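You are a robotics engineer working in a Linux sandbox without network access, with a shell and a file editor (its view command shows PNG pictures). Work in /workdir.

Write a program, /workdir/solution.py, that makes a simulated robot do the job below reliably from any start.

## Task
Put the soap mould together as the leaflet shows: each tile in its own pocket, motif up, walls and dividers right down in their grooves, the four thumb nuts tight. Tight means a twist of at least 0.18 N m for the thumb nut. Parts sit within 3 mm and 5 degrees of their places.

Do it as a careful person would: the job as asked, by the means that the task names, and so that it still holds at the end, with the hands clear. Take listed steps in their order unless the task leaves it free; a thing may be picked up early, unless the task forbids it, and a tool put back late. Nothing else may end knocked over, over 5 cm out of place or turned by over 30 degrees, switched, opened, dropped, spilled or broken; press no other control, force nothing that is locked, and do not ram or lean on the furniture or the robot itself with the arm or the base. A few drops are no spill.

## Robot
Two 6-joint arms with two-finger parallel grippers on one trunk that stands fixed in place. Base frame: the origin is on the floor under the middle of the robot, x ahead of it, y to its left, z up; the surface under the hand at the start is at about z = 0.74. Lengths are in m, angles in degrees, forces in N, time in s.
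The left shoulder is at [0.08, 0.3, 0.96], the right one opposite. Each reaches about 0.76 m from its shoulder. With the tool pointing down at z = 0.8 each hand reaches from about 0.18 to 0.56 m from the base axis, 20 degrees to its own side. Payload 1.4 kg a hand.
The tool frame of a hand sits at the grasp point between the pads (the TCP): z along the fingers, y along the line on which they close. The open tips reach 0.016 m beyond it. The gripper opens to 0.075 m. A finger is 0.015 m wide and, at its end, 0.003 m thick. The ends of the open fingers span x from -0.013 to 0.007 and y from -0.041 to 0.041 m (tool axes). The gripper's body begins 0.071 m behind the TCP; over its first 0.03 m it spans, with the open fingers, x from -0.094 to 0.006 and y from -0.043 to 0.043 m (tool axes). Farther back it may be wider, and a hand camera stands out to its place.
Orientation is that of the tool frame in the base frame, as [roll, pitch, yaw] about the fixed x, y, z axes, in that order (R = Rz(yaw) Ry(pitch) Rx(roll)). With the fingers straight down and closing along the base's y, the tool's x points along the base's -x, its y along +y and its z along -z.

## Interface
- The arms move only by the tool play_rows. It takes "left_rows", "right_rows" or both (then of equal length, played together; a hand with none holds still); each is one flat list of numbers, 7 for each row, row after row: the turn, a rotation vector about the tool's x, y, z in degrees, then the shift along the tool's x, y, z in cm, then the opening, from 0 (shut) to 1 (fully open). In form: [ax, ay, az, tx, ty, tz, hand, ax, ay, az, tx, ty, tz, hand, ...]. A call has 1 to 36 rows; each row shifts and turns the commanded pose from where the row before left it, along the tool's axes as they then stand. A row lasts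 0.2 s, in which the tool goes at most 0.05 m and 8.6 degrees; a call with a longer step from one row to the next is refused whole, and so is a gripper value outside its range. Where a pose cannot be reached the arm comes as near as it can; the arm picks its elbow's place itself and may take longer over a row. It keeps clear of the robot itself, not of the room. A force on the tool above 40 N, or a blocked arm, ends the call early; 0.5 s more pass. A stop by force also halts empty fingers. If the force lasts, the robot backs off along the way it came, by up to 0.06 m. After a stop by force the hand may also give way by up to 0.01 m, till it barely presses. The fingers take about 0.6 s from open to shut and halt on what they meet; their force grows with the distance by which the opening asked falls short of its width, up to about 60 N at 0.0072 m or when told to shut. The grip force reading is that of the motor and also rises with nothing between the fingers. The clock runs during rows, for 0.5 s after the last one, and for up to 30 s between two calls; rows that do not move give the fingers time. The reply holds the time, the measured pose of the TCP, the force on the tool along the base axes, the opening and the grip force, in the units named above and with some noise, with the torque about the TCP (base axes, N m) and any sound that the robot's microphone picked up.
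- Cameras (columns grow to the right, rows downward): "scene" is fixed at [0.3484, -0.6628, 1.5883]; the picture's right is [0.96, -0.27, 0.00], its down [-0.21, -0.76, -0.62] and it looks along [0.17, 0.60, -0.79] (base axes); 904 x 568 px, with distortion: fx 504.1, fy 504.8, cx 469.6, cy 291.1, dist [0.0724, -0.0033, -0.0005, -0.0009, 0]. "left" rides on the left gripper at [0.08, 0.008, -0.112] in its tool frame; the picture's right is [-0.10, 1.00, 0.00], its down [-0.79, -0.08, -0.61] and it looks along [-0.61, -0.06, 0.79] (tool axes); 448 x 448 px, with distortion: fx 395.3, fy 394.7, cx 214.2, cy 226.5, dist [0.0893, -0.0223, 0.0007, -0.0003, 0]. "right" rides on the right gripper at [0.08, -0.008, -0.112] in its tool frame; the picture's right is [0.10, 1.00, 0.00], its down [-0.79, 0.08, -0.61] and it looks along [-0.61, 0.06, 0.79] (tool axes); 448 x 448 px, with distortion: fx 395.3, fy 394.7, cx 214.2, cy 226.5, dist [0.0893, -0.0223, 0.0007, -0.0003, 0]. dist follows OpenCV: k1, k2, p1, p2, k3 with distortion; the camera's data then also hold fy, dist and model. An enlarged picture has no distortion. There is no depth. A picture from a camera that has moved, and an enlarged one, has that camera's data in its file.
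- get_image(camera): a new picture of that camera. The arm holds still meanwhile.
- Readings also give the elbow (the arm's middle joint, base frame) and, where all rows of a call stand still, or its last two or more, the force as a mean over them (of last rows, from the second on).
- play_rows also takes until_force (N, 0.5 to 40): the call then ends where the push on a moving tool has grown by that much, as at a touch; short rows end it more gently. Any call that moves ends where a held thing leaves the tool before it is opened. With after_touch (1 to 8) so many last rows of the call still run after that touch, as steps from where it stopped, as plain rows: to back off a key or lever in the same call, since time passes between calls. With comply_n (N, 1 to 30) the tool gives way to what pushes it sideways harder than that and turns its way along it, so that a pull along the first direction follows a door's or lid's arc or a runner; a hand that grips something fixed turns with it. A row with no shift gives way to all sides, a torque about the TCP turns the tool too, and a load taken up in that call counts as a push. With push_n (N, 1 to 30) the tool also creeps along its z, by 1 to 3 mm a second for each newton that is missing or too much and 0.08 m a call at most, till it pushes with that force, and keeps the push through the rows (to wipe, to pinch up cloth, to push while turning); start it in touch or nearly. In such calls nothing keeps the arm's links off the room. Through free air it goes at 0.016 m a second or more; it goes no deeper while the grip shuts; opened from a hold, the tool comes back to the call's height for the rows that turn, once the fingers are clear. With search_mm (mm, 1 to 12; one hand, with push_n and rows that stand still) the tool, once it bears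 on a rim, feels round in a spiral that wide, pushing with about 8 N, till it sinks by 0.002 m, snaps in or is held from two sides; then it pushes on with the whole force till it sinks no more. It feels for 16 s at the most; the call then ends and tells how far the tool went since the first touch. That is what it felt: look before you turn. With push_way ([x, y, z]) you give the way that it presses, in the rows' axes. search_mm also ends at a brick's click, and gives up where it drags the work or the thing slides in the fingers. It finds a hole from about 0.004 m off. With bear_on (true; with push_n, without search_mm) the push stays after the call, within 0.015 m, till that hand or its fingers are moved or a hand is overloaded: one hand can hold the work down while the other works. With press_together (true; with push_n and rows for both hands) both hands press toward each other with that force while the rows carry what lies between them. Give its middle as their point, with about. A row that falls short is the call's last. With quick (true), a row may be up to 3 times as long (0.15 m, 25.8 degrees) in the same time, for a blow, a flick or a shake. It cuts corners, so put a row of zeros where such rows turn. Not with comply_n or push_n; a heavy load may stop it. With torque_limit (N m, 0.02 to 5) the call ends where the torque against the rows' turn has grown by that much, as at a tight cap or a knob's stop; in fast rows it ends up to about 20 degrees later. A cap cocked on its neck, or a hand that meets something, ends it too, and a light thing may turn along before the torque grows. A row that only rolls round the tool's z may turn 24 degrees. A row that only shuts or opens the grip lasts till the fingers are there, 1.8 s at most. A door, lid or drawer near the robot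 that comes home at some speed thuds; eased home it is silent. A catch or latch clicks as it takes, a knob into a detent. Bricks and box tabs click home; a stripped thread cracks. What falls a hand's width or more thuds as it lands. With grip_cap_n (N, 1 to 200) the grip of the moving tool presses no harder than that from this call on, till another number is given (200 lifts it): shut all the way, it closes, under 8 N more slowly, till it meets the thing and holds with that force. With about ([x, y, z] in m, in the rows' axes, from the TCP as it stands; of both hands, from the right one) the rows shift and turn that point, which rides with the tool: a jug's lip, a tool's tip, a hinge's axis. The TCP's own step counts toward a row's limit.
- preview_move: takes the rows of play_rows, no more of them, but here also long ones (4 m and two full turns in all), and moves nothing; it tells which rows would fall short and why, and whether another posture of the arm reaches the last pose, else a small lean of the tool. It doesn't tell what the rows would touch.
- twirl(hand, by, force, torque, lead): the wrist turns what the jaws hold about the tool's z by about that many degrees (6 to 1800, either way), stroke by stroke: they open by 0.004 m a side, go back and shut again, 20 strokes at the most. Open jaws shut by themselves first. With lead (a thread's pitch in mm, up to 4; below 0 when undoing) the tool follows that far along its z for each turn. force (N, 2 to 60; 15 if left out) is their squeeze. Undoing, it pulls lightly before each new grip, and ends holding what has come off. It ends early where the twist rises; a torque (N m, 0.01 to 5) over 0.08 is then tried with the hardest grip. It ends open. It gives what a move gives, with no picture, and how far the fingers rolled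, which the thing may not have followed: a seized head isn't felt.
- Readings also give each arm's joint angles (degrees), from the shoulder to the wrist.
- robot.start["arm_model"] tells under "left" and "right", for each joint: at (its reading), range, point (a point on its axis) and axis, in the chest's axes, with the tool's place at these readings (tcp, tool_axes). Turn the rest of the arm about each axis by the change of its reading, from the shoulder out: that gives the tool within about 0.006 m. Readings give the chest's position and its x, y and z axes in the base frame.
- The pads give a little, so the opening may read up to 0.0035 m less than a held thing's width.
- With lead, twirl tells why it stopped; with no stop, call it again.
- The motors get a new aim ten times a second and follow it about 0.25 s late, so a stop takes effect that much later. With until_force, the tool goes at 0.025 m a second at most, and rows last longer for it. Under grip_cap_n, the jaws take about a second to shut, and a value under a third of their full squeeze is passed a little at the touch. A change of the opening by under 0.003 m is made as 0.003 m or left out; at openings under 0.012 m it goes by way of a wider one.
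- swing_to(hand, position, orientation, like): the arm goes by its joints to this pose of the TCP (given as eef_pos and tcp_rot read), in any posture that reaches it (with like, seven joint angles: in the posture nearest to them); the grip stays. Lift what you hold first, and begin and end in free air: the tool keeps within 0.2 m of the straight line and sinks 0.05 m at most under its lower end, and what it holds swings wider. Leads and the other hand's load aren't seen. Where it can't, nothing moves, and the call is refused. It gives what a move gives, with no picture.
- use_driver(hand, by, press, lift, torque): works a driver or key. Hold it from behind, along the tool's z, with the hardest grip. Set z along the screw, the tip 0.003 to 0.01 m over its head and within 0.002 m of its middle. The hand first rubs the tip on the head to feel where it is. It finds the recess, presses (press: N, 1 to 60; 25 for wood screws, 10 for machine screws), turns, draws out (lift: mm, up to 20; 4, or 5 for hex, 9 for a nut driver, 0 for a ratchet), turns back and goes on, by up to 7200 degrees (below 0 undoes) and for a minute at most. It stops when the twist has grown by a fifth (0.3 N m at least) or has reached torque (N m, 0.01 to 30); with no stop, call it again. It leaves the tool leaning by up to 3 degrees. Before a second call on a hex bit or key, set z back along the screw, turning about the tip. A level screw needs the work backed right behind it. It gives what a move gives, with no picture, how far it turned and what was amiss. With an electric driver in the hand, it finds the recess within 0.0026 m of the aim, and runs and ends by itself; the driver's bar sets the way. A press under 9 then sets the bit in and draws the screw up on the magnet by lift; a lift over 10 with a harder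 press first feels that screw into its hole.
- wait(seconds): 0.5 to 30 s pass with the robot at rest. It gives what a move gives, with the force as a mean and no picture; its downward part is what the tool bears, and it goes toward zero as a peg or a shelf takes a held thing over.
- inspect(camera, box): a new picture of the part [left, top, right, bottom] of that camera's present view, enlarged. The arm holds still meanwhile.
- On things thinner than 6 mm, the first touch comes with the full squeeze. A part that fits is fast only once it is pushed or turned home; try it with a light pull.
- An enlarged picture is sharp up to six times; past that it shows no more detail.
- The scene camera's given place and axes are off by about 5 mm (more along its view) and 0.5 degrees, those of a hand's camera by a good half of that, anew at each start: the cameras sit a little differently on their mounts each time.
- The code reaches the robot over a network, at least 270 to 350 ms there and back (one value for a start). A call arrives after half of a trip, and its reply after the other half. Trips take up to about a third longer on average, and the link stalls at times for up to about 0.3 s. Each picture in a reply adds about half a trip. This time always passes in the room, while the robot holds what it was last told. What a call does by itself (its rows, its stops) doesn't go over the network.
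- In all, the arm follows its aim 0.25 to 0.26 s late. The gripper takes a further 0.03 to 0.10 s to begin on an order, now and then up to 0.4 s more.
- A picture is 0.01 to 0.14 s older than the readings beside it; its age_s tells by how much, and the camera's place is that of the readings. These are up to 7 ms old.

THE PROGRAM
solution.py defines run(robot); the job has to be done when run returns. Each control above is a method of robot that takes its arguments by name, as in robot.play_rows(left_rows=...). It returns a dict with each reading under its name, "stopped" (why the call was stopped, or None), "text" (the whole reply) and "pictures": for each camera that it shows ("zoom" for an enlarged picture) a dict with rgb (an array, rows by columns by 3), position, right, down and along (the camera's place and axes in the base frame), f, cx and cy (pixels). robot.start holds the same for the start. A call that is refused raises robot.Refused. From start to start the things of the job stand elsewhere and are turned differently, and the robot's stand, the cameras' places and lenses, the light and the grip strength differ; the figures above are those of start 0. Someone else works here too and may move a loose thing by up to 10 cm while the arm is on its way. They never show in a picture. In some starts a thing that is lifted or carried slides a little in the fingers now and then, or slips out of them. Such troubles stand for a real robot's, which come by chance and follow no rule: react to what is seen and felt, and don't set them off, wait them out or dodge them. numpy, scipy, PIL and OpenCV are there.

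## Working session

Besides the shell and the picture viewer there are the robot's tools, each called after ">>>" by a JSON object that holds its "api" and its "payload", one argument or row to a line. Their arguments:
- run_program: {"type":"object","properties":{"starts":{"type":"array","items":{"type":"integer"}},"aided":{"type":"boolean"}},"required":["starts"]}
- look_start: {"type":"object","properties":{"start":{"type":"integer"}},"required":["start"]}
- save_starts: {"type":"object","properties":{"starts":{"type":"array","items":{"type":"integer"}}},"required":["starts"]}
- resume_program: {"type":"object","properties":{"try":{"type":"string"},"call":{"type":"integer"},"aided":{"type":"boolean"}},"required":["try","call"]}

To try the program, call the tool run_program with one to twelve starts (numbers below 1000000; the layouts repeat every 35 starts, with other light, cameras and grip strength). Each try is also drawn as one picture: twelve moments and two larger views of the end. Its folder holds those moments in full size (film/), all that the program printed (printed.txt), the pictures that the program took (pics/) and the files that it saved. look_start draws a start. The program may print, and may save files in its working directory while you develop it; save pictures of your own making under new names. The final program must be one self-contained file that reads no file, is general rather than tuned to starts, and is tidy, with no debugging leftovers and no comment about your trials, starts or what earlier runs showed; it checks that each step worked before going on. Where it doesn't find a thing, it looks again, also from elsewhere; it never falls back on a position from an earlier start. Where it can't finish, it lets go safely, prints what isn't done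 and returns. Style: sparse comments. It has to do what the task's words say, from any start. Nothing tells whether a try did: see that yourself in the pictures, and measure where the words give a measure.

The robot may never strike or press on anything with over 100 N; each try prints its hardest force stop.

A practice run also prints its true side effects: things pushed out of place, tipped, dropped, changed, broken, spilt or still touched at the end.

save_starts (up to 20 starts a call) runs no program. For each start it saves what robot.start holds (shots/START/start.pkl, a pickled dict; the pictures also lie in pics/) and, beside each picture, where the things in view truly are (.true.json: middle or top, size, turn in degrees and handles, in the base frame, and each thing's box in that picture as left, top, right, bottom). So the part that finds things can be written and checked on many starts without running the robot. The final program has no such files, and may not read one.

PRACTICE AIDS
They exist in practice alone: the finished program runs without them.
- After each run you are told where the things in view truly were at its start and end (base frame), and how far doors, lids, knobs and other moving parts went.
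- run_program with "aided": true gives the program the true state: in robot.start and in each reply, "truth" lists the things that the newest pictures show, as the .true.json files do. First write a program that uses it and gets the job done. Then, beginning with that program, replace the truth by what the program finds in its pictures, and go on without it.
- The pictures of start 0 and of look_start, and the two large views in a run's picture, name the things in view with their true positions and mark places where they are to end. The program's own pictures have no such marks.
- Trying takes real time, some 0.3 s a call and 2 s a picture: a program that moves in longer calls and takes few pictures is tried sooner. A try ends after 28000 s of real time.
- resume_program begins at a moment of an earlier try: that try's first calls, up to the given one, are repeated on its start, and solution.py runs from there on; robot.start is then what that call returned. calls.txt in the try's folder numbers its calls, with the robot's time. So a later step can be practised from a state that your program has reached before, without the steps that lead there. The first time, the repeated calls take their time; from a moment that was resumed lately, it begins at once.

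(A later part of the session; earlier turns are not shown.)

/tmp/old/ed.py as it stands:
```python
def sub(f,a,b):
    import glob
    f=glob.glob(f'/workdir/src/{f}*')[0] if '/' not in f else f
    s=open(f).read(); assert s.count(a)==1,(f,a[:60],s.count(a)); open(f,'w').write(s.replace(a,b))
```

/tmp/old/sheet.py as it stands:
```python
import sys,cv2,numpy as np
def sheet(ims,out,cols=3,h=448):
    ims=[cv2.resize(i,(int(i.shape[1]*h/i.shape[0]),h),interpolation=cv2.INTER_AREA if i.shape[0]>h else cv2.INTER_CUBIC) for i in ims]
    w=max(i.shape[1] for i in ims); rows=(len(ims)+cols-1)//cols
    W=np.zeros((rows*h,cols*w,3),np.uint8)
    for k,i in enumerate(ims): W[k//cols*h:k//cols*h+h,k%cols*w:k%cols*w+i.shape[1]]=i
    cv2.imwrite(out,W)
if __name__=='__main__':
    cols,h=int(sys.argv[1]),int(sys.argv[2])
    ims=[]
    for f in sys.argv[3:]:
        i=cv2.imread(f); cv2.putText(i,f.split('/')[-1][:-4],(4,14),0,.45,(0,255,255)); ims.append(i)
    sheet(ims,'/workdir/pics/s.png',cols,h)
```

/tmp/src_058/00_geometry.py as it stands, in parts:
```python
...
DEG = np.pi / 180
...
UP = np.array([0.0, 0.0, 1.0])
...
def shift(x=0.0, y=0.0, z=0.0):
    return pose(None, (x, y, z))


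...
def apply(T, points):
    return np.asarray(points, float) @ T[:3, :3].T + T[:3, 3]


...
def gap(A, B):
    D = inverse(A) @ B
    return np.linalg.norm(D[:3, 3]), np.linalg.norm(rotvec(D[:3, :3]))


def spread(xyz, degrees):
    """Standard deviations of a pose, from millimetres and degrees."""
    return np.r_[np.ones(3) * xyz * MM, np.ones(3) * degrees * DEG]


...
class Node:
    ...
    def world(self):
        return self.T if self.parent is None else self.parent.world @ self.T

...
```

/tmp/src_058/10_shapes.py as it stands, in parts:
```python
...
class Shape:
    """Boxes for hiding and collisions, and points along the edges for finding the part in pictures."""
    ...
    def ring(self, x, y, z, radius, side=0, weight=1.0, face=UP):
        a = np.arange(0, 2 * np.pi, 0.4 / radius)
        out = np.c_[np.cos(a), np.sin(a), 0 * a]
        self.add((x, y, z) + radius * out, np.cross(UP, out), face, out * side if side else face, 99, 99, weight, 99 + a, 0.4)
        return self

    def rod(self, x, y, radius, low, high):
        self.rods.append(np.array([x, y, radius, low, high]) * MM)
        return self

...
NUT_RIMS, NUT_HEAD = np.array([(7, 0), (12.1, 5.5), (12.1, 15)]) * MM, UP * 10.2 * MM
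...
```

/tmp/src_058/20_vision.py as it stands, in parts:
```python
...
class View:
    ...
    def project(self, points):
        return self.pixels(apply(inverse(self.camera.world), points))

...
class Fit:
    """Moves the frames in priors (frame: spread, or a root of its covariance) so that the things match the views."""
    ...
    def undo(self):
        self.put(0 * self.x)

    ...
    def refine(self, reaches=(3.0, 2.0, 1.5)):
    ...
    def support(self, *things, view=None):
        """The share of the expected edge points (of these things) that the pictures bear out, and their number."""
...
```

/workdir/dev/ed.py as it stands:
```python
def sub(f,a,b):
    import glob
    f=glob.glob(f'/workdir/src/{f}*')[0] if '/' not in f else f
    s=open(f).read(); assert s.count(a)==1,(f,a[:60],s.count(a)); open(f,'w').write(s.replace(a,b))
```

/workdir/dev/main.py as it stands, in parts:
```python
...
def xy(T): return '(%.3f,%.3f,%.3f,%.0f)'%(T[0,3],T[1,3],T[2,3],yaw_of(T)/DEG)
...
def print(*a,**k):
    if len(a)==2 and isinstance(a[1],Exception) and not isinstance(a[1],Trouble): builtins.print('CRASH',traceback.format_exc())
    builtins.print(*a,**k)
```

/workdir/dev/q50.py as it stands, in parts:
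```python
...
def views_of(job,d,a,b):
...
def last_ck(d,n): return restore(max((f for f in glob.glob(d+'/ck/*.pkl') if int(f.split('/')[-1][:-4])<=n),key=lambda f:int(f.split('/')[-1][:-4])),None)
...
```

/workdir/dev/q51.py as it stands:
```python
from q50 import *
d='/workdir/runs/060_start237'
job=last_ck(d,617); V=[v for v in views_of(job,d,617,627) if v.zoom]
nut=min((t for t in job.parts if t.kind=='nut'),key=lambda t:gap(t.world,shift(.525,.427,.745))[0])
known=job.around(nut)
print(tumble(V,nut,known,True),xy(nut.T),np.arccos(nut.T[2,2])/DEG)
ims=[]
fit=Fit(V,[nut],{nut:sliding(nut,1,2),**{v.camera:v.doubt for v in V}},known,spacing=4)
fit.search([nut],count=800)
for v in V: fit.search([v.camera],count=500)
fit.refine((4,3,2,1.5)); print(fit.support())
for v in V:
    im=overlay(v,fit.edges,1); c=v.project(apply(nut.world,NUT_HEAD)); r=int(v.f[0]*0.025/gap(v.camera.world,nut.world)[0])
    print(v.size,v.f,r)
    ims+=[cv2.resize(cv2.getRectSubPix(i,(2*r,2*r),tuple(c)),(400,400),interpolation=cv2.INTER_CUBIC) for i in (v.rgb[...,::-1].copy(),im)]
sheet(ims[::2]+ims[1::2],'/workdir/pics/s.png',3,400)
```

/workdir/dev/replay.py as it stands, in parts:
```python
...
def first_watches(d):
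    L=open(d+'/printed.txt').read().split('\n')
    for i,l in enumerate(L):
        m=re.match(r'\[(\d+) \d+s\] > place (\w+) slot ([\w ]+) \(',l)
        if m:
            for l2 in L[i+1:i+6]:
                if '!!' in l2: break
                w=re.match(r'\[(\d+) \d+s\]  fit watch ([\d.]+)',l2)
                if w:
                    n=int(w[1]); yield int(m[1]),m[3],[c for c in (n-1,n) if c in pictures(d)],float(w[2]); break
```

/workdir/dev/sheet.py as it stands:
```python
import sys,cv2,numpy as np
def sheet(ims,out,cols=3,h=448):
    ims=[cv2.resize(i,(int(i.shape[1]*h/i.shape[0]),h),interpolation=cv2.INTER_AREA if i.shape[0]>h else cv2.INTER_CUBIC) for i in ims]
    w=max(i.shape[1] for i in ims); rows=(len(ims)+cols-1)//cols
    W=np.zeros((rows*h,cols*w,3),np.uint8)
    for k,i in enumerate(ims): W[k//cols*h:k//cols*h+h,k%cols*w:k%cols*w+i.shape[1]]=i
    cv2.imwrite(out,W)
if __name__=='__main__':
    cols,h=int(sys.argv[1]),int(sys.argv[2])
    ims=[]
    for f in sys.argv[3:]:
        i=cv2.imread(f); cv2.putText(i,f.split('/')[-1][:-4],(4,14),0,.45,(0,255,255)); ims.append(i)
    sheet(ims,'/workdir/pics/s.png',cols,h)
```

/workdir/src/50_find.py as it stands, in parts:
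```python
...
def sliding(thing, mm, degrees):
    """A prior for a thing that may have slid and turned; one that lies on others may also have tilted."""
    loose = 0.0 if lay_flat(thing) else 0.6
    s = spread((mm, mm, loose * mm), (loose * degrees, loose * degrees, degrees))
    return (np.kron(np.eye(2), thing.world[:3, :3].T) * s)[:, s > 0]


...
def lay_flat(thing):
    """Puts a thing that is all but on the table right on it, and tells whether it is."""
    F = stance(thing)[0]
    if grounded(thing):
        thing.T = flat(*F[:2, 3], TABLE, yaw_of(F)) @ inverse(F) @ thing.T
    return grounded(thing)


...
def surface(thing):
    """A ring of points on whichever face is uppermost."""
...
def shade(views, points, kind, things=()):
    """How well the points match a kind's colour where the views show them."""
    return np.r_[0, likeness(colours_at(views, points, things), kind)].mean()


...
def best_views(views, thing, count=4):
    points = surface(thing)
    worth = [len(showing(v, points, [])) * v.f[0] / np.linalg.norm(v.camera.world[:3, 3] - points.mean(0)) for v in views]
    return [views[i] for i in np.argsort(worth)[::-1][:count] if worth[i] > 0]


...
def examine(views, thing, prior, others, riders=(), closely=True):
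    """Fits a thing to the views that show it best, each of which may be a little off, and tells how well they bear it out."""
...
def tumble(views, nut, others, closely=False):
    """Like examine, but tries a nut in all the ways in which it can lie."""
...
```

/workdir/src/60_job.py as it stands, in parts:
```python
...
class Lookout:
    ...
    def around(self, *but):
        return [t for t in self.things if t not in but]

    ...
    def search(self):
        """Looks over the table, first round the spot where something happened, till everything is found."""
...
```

View /workdir/pics/s.png

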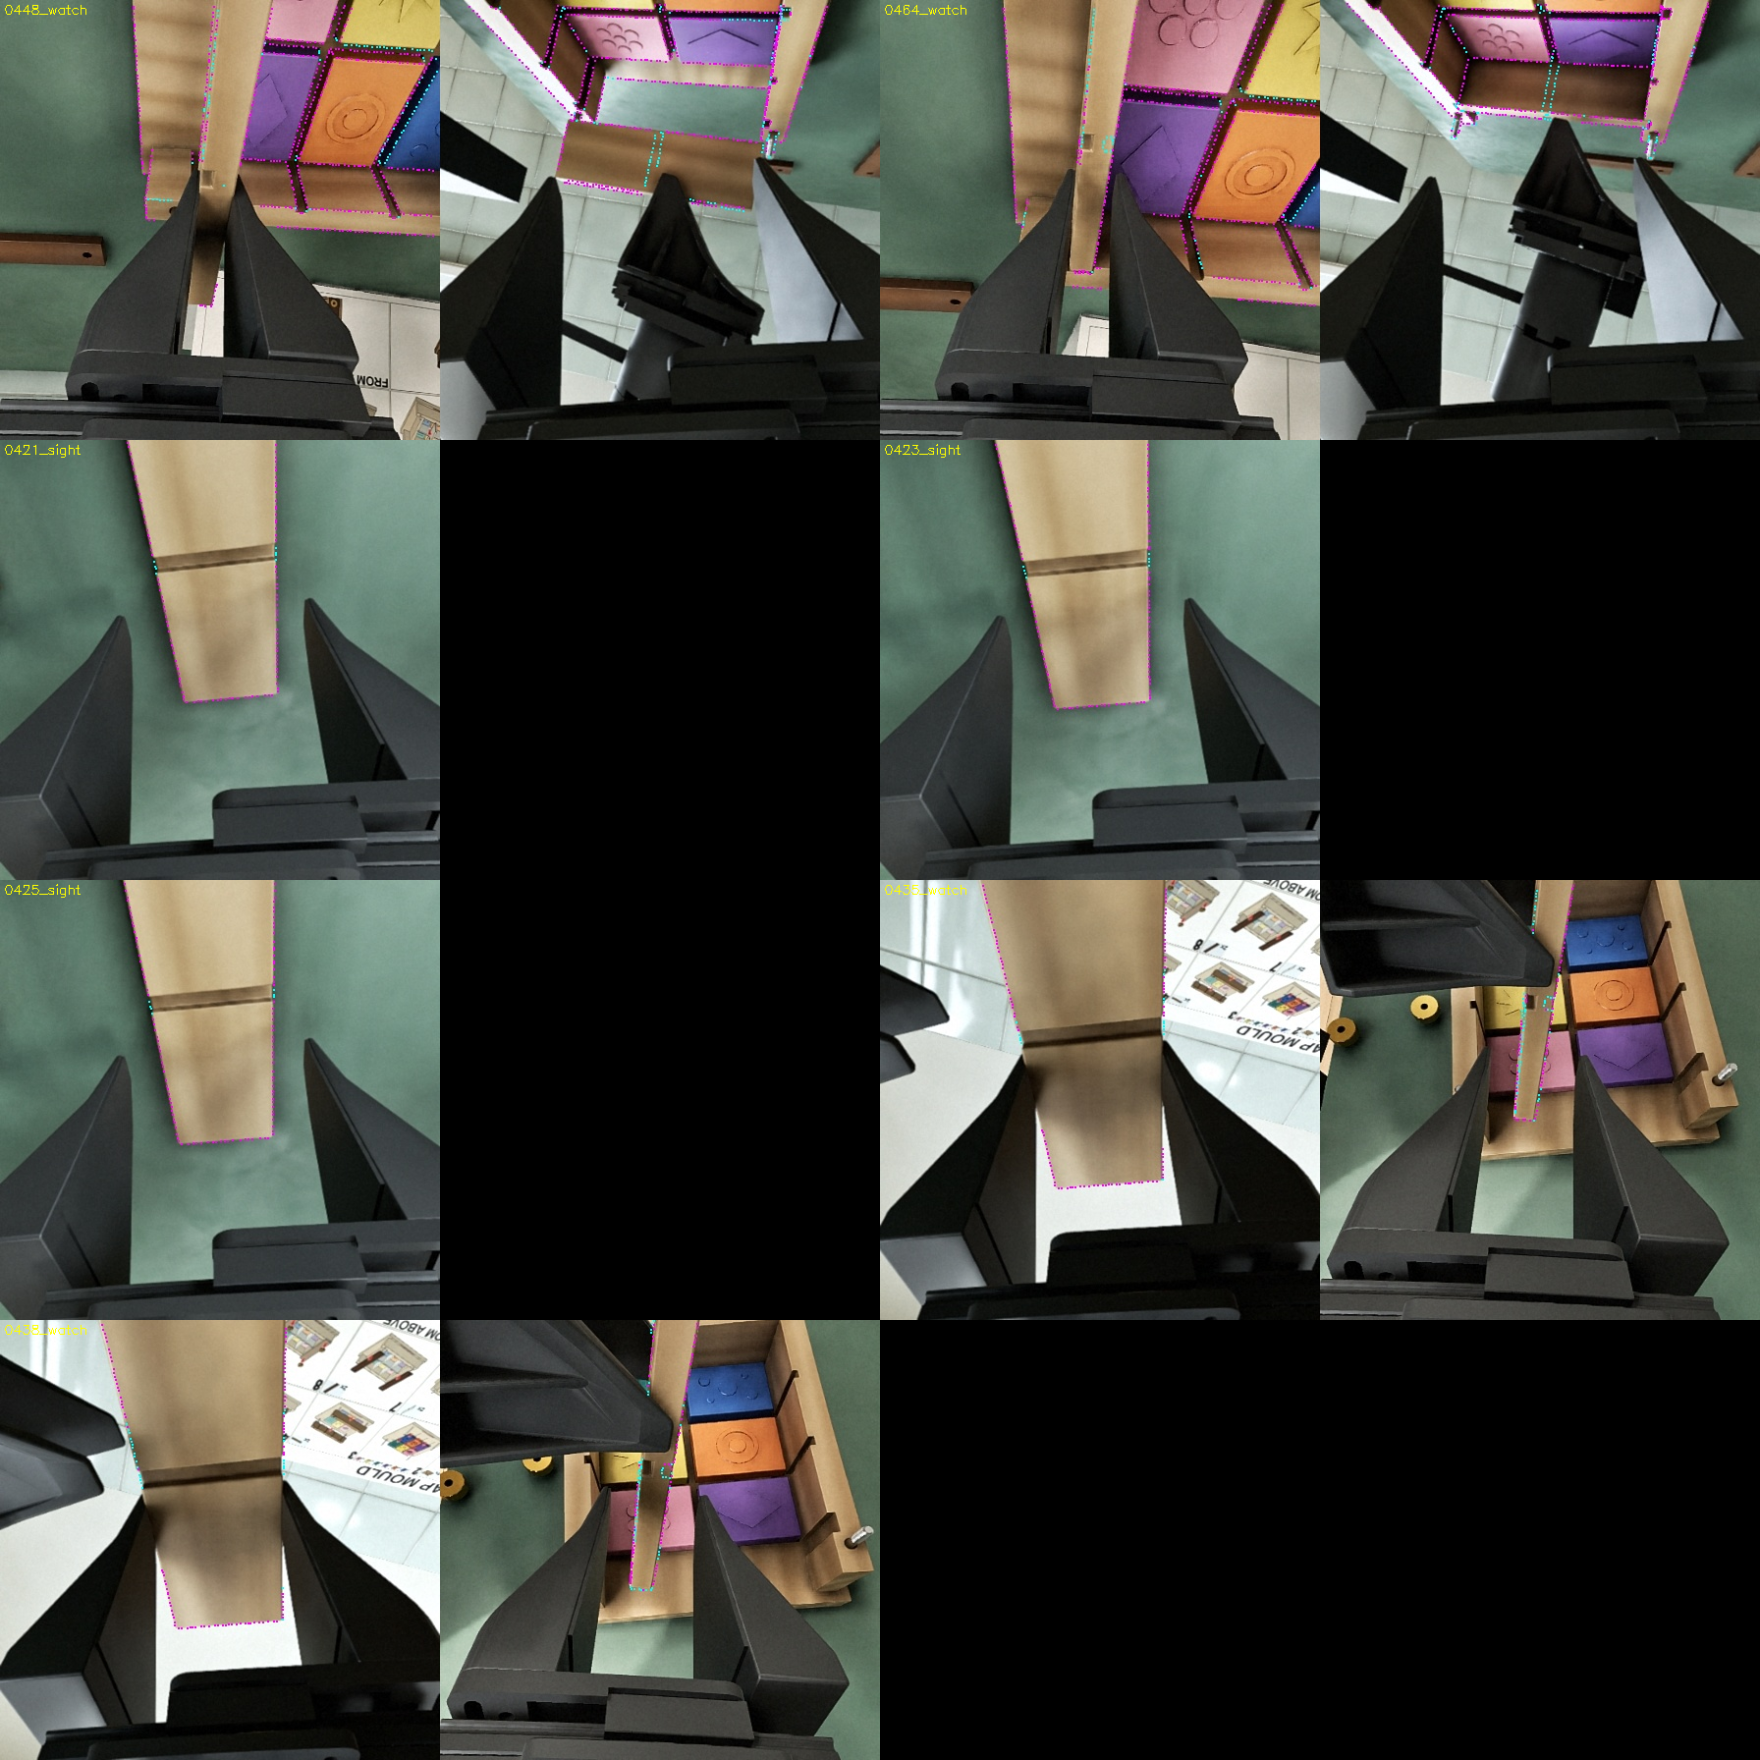

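```bash
cd /workdir/dev && sed -i 's/overlay(v,fit.edges,1)/overlay(v,fit.edges)/' q51.py && python q51.py
```

```text
0.4740366489377655 (0.523,0.427,0.745,97) 48.0
(np.float64(0.48248150308786886), np.float64(275.0))
[448 448] [1064.6 1064.6] 80
[448 448] [994.3 994.3] 78
[448 448] [890.9 890.9] 78
```

View /workdir/pics/s.png

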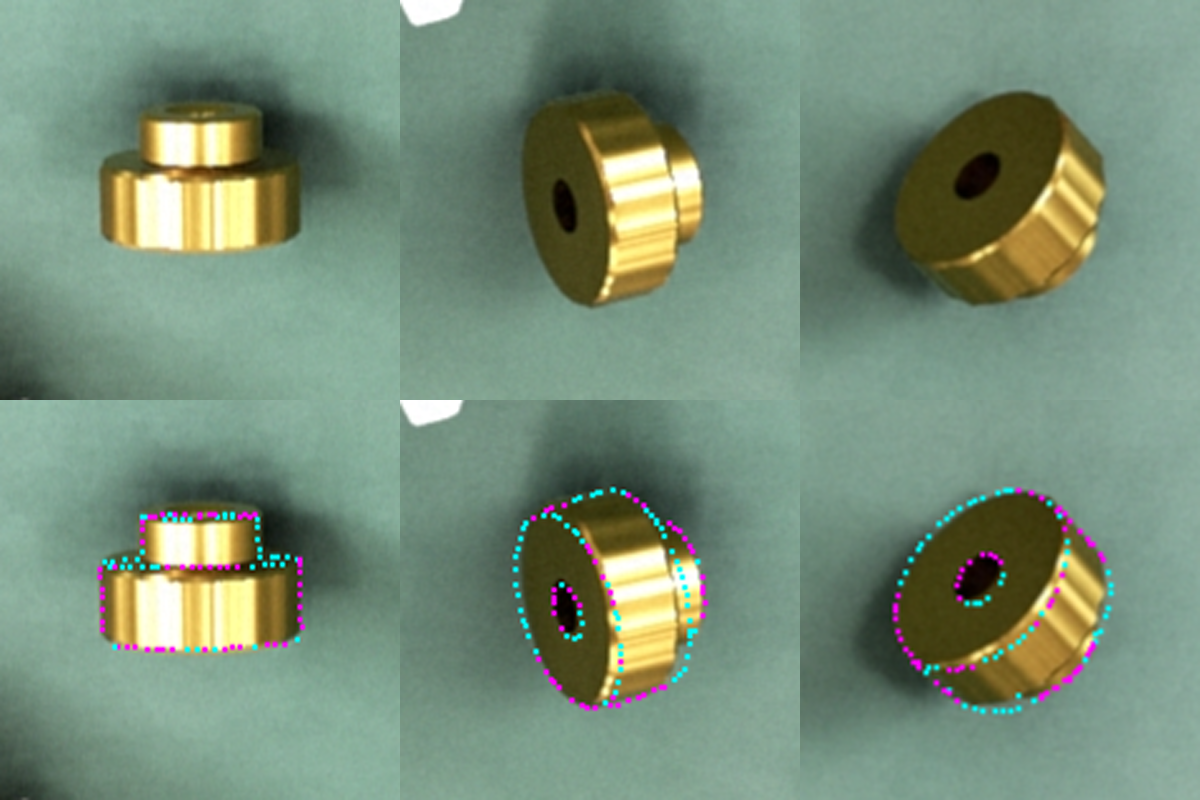

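```bash
cd /workdir/dev && sed -n 1,60p ../src/10_shapes.py | grep -n -A12 -E 'def (ring|rod)' | head -50; cat > q52.py <<'E'
from q50 import *
def shape(h=5.5,R=12.1,r=7,top=11.8,H=15,hole=3.25):
    discs = [(-q * c, q * c, -q * s, q * s, low, high) for q, low, high in ((R, h, H), (r, 0, h)) for c, s in ((0.97, 0.24), (0.83, 0.56), (0.56, 0.83), (0.24, 0.97))]
    sh = Shape((24, 24, 15), discs).ring(0, 0, H, top, side=1).ring(0, 0, H, hole, weight=1.5)
    sh.ring(0, 0, h, R, side=1, weight=0.6, face=-UP).ring(0, 0, 0, r, side=1, weight=0.5, face=-UP)
    return sh.rod(0, 0, R+.1, h+.5, H-1).rod(0, 0, r+.1, 0.5, h-.5)
def case(d,a,p):
    d='/workdir/runs/'+d; job=last_ck(d,a); V=[v for v in views_of(job,d,a,a+11) if v.zoom][:3]
    nut=min((t for t in job.parts if t.kind=='nut'),key=lambda t:gap(t.world,shift(*p))[0]); known=job.around(nut)
    tumble(V,nut,known,True); return V,nut,known
def free(V,nut,known):
    fit=Fit(V,[nut],{nut:spread(1.5,6),**{v.camera:v.doubt for v in V}},known,spacing=3)
    for v in V: fit.search([v.camera],count=500)
    fit.search(count=2000); fit.refine((4,3,2,1.5,1.5)); s=fit.support()[0]; inc=np.arccos(nut.T[2,2])/DEG; fit.undo(); return s,inc
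if __name__=='__main__':
  for c in (('060_start237',617,(.525,.427,.745)),('055_start216',174,(.302,-.42,.745)),('058_start236',677,(.573,-.402,.745))):
    V,nut,known=case(*c); print(c,'%.0f'%(np.arccos(nut.T[2,2])/DEG))
    for k in (dict(),dict(h=6),dict(h=6.5),dict(h=6,R=12,top=11.6),dict(h=6,R=11.8,top=11.5),dict(h=6,r=7.3),dict(h=6,r=6.7),dict(h=6,hole=3),dict(h=6,hole=2.8),dict(h=6,H=14.6),dict(h=6,H=15.4)):
        nut.shape=shape(**k); print('  ',k,['%.2f %.1f'%free(V,nut,known) for _ in range(2)])
E
python q52.py
```

```text
42:    def ring(self, x, y, z, radius, side=0, weight=1.0, face=UP):
43-        a = np.arange(0, 2 * np.pi, 0.4 / radius)
44-        out = np.c_[np.cos(a), np.sin(a), 0 * a]
45-        self.add((x, y, z) + radius * out, np.cross(UP, out), face, out * side if side else face, 99, 99, weight, 99 + a, 0.4)
46-        return self
47-
48:    def rod(self, x, y, radius, low, high):
49-        self.rods.append(np.array([x, y, radius, low, high]) * MM)
50-        return self
51-
52-    def samples(self, eye):
53-        rows = [self.points]
54-        for x, y, radius, low, high in self.rods:
55-            z = np.arange(low, high, 0.5 * MM)
56-            away = np.array([x, y, 0]) - eye * (1, 1, 0)
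57-            for side in unit(np.cross(UP, away)) * [[1], [-1]]:
58-                row = np.tile(np.r_[(x, y, 0) + radius * side, UP, side, side, 1, 1, 0.7, 1, 0, 0.5 * MM], (len(z), 1))
59-                row[:, 2], row[:, 16] = z, np.arange(len(z)) * 0.618034 % 1
60-                rows.append(row)
('060_start237', 617, (0.525, 0.427, 0.745)) 48
   {} ['0.69 54.4', '0.69 54.3']
   {'h': 6} ['0.75 54.1', '0.75 54.2']
   {'h': 6.5} ['0.76 54.4', '0.76 54.4']
   {'h': 6, 'R': 12, 'top': 11.6} ['0.73 53.7', '0.73 53.7']
   {'h': 6, 'R': 11.8, 'top': 11.5} ['0.70 53.5', '0.69 53.5']
   {'h': 6, 'r': 7.3} ['0.74 54.1', '0.74 54.0']
   {'h': 6, 'r': 6.7} ['0.74 54.3', '0.74 54.3']
   {'h': 6, 'hole': 3} ['0.74 54.2', '0.73 54.2']
   {'h': 6, 'hole': 2.8} ['0.70 54.1', '0.71 54.1']
   {'h': 6, 'H': 14.6} ['0.77 54.5', '0.77 54.6']
   {'h': 6, 'H': 15.4} ['0.65 54.4', '0.65 54.5']
('055_start216', 174, (0.302, -0.42, 0.745)) 48
   {} ['0.73 47.5', '0.73 47.5']
   {'h': 6} ['0.78 47.4', '0.77 47.4']
   {'h': 6.5} ['0.80 47.6', '0.80 47.6']
   {'h': 6, 'R': 12, 'top': 11.6} ['0.74 47.1', '0.74 47.1']
   {'h': 6, 'R': 11.8, 'top': 11.5} ['0.73 46.8', '0.73 46.8']
   {'h': 6, 'r': 7.3} ['0.78 47.3', '0.78 47.3']
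   {'h': 6, 'r': 6.7} ['0.77 47.4', '0.78 47.4']
   {'h': 6, 'hole': 3} ['0.74 47.5', '0.74 47.5']
   {'h': 6, 'hole': 2.8} ['0.68 47.6', '0.69 47.6']
   {'h': 6, 'H': 14.6} ['0.79 47.6', '0.79 47.6']
   {'h': 6, 'H': 15.4} ['0.73 47.4', '0.73 47.4']
('058_start236', 677, (0.573, -0.402, 0.745)) 48
   {} ['0.73 47.3', '0.73 47.3']
   {'h': 6} ['0.78 47.3', '0.78 47.3']
   {'h': 6.5} ['0.80 47.3', '0.80 47.3']
   {'h': 6, 'R': 12, 'top': 11.6} ['0.72 47.1', '0.72 47.1']
   {'h': 6, 'R': 11.8, 'top': 11.5} ['0.65 47.0', '0.65 47.0']
   {'h': 6, 'r': 7.3} ['0.77 47.3', '0.77 47.3']
   {'h': 6, 'r': 6.7} ['0.79 47.3', '0.79 47.3']
   {'h': 6, 'hole': 3} ['0.77 47.3', '0.77 47.4']
   {'h': 6, 'hole': 2.8} ['0.74 47.4', '0.73 47.4']
   {'h': 6, 'H': 14.6} ['0.82 47.4', '0.82 47.4']
   {'h': 6, 'H': 15.4} ['0.71 47.3', '0.71 47.3']
```

```bash
cd /workdir && cp -r src /tmp/src_060 && PYTHONPATH=dev python - <<'E'
from ed import sub
sub('10','''    shape = Shape((24, 24, 15), discs).ring(0, 0, 15, 11.8, side=1).ring(0, 0, 15, 3.25, weight=1.5)
    shape.ring(0, 0, 5.5, 12.1, side=1, weight=0.6, face=-UP).ring(0, 0, 0, 7, side=1, weight=0.5, face=-UP)
    return shape.rod(0, 0, 12.2, 6, 14).rod(0, 0, 7.1, 0.5, 5)''','''    shape = Shape((24, 24, 15), discs).ring(0, 0, 14.8, 11.8, side=1).ring(0, 0, 14.8, 3.25, weight=1.5)
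    shape.ring(0, 0, 6.3, 12.1, side=1, weight=0.6, face=-UP).ring(0, 0, 0, 7, side=1, weight=0.5, face=-UP)
    return shape.rod(0, 0, 12.2, 6.8, 14).rod(0, 0, 7.1, 0.5, 5.7)''')
sub('10','((12.1, 5.5, 15), (7, 0, 5.5))','((12.1, 6.3, 14.8), (7, 0, 6.3))')
sub('50','''    """A prior for a thing that may have slid and turned; one that lies on others may also have tilted."""
    loose = 0.0 if lay_flat(thing) else 0.6
    s = spread((mm, mm, loose * mm), (loose * degrees, loose * degrees, degrees))''','''    """A prior for a thing that may have slid and turned; one that lies on others, or a nut on its rims, may also have tilted."""
    loose = 0.0 if lay_flat(thing) else 0.6
    tilt = loose * degrees or 3 * (thing.kind == 'nut' and 0.3 < thing.world[2, 2] < 0.9)
    s = spread((mm, mm, loose * mm), (tilt, tilt, degrees))''')
sub('50','itertools.product((48, 90), range','itertools.product((50, 90), range')
E
grep -n -E "0\.71|upright\(|48" src/*.py | cut -c1-190
cat > dev/q53.py <<'E'
from q50 import *
def halo(views,nut):
    k=np.arange(24)*np.pi/12; middle=apply(nut.world,NUT_HEAD*0.8)
    return np.mean([shade([v],middle+0.019*np.c_[np.cos(k),np.sin(k)]@v.camera.world[:3,:2].T,'nut') for v in views])
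cases=[]
for d in sorted(glob.glob('/workdir/runs/04[89]*')+glob.glob('/workdir/runs/0[56]*')):
    if not os.path.exists(d+'/printed.txt'): continue
    for l in open(d+'/printed.txt'):
        m=re.match(r'\[(\d+) \d+s\] > scrutinise nut\(([-\d.]+),([-\d.]+),([-\d.]+)',l)
        if m: cases.append((d,int(m[1]),tuple(map(float,m.groups()[1:]))))
part=int(sys.argv[1]); ims=[]
for d,a,p in cases[part::3]:
    try:
        job=last_ck(d,a); V=[v for v in views_of(job,d,a,a+12) if v.zoom][:3]
        nut=min((t for t in job.parts if t.kind=='nut'),key=lambda t:gap(t.world,shift(*p))[0]); known=job.around(nut)
        if not V: continue
        val=tumble(V,nut,known,True)
        W=best_views(views_of(job,d,a-14,a),nut); T=nut.T
        s=f'{d[14:]} {a} {xy(nut.T)} incl {np.arccos(np.clip(nut.T[2,2],-1,1))/DEG:3.0f} close {val:.2f} in {shade(V,surface(nut),"nut",known):.2f} halo {halo(V,nut):.2f}'
        if W:
            val=tumble(W,nut,known); v2=examine(W,nut,sliding(nut,1.5,1),known)
            s+=f' | far({len(W)}) {val:.2f} {v2:.2f} in {shade(W,surface(nut),"nut",known):.2f} halo {halo(W,nut):.2f}'
        print(s,flush=True)
        v=V[0]; r=int(v.f[0]*0.035/gap(v.camera.world,T)[0]); im=cv2.resize(cv2.getRectSubPix(v.rgb[...,::-1].copy(),(2*r,2*r),tuple(v.project(apply(T,NUT_HEAD)))),(150,150)); cv2.putText(im,f'{d[-3:]} {a}',(3,12),0,.45,(0,255,255)); cv2.imwrite(f'/tmp/n_{d[14:]}_{a}.png',im)
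    except Exception as e: print(d,a,'ERR',repr(e))
E
cd dev; rm -f /tmp/n_*.png; for i in 0 1 2; do OMP_NUM_THREADS=1 python q53.py $i > /tmp/q53_$i.txt 2>&1 & done; wait; sort /tmp/q53_?.txt; cd ..; python dev/sheet.py 9 150 /tmp/n_*.png
```

```text
src/30_arm.py:3:LIMITS = np.array([(-148, 173), (-88, 118), (2, 175), (-88, 88), (2, 178), (-118, 118)]) * DEG
src/30_arm.py:44:        self.sightings, self.flaws, self.doubt, self.fix = [], np.zeros(48), np.eye(48), np.eye(4)
src/30_arm.py:136:                      for step in 1e-3 * np.eye(48)])
src/30_arm.py:157:            J, r = (w[:, None, None] * whiten @ J).reshape(-1, 48), (w[:, None] * r).ravel()
src/30_arm.py:158:            self.doubt = inverse(J.T @ J + np.eye(48))
src/40_plan.py:21:    body = [hull_points([(-0.095, 0.006), (-0.048, 0.048), (-0.1, -0.06)], 0.014, 0.008),
src/40_plan.py:228:def upright(thing):
src/40_plan.py:229:    return thing.world[2, 2] > (0.43 if 'divider' in thing.kind else 0.71)
src/40_plan.py:296:    if not upright(lying):
src/40_plan.py:302:    grasps, cost = grasps_of(part.kind, round(tips, 1), not upright(lying) or lying.world[2, 2] < 0.98)
src/40_plan.py:469:def awkwardness(arms, kind, spots, yaws, limit=0.48):
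src/50_find.py:214:    if thing.kind == 'nut' and not upright(thing):
src/50_find.py:320:        part.T = flipped(part, 2 if 'wall' in part.kind and upright(part) else 0)
src/50_find.py:421:        elif 'wall' in thing.kind and not upright(thing) and thing.T[:3, 0] @ before[thing][:3, 0] < 0:
src/60_job.py:339:            part_seen = support >= (0.33 if part.kind == 'nut' else 0.48) or points < 15
src/70_hands.py:85:        self.rise(arm, SKIM if part.kind == 'nut' and upright(part) else max(HOVER, in_mould * (ENTRY[part.kind] + 0.01)))
src/70_hands.py:202:            if fit.search([self.base, arm.tool], mould, 4000 * k).search([nut], [nut], 100).refine().support()[0] > 0.48:
src/80_job.py:132:        if part.kind == 'nut' and not upright(part):
src/80_job.py:135:        if upright(part) and 'divider' not in part.kind:
src/80_job.py:173:                if upright(part) and not (best and best.cost < EASY):
src/80_job.py:193:                    if self.seated(part, where) or part.kind == 'nut' and upright(part) and aside < 0.009 and low < 0.006:
048_start152 1141 (0.536,-0.076,0.823,-0) incl   0 close 0.80 in 0.95 halo 0.04 | far(4) 0.46 0.46 in 0.61 halo 0.09
048_start153 1209 (0.426,0.045,0.773,94) incl  62 close 0.45 in 0.66 halo 0.40 | far(1) 0.70 0.73 in 0.82 halo 0.05
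048_start155 1140 (0.568,0.148,0.740,-0) incl   0 close 0.69 in 0.92 halo 0.01 | far(3) 0.65 0.66 in 0.96 halo 0.02
048_start155 973 (0.673,0.101,0.755,0) incl 180 close 0.62 in 0.56 halo 0.02 | far(3) 0.68 0.68 in 0.53 halo 0.03
048_start156 195 (0.345,-0.432,0.740,-40) incl   0 close 0.81 in 0.70 halo 0.01 | far(1) 0.82 0.83 in 0.89 halo 0.01
048_start159 1111 (0.534,-0.113,0.833,-0) incl 180 close 0.57 in 0.48 halo 0.07 | far(4) 0.61 0.62 in 0.58 halo 0.07
048_start159 1145 (0.417,-0.224,0.755,-0) incl 180 close 0.65 in 0.40 halo 0.03 | far(4) 0.48 0.55 in 0.68 halo 0.05
048_start159 1176 (0.388,-0.289,0.740,-0) incl   0 close 0.75 in 0.74 halo 0.01 | far(4) 0.52 0.56 in 0.63 halo 0.04
051_start165 156 (0.536,-0.462,0.740,0) incl   0 close 0.82 in 0.75 halo 0.01 | far(1) 0.83 0.83 in 0.81 halo 0.01
052_start202 155 (0.349,0.171,0.740,0) incl   0 close 0.63 in 0.68 halo 0.04 | far(1) 0.73 0.76 in 0.78 halo 0.14
052_start209 1011 (0.472,0.219,0.752,49) incl  90 close 0.63 in 0.61 halo 0.02 | far(4) 0.49 0.59 in 0.52 halo 0.03
052_start209 1039 (0.444,0.299,0.752,3) incl  90 close 0.68 in 0.44 halo 0.01 | far(4) 0.42 0.46 in 0.68 halo 0.04
052_start209 740 (0.393,0.186,0.755,-0) incl 180 close 0.66 in 0.69 halo 0.01 | far(2) 0.71 0.71 in 0.44 halo 0.01
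052_start209 994 (0.417,0.088,0.818,175) incl  90 close 0.32 in 0.09 halo 0.22 | far(3) 0.46 0.47 in 0.82 halo 0.33
055_start215 907 (0.436,0.154,0.740,-0) incl   0 close 0.64 in 0.88 halo 0.01 | far(3) 0.72 0.72 in 0.89 halo 0.01
055_start216 174 (0.299,-0.420,0.746,-171) incl  47 close 0.79 in 0.74 halo 0.01 | far(1) 0.65 0.66 in 0.27 halo 0.01
058_start236 1314 (0.456,-0.010,0.775,-1) incl  59 close 0.35 in 0.69 halo 0.29 | far(3) 0.36 0.36 in 0.65 halo 0.19
058_start236 1377 (0.570,0.397,0.752,-129) incl  90 close 0.65 in 0.46 halo 0.01 | far(2) 0.50 0.50 in 0.47 halo 0.01
058_start236 241 (0.482,-0.254,0.740,-0) incl   0 close 0.68 in 0.94 halo 0.01 | far(4) 0.70 0.70 in 0.92 halo 0.01
058_start236 677 (0.573,-0.400,0.746,136) incl  47 close 0.79 in 0.56 halo 0.01 | far(4) 0.63 0.62 in 0.28 halo 0.01
058_start236 808 (0.488,-0.002,0.772,89) incl  49 close 0.33 in 0.77 halo 0.48 | far(3) 0.45 0.45 in 0.67 halo 0.25
058_start236 871 (0.428,-0.002,0.781,89) incl  94 close 0.51 in 0.00 halo 0.17 | far(4) 0.57 0.55 in 0.00 halo 0.07
058_start236 881 (0.501,-0.247,0.740,-0) incl   0 close 0.61 in 0.84 halo 0.11 | far(1) 0.53 0.54 in 0.61 halo 0.07
058_start237 144 (0.480,0.076,0.752,127) incl  90 close 0.63 in 0.62 halo 0.04
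060_start237 1206 (0.480,0.002,0.781,-85) incl  97 close 0.57 in 0.79 halo 0.38 | far(2) 0.54 0.54 in 0.00 halo 0.17
060_start237 617 (0.523,0.427,0.746,96) incl  54 close 0.76 in 0.40 halo 0.01 | far(3) 0.65 0.71 in 0.42 halo 0.01
```

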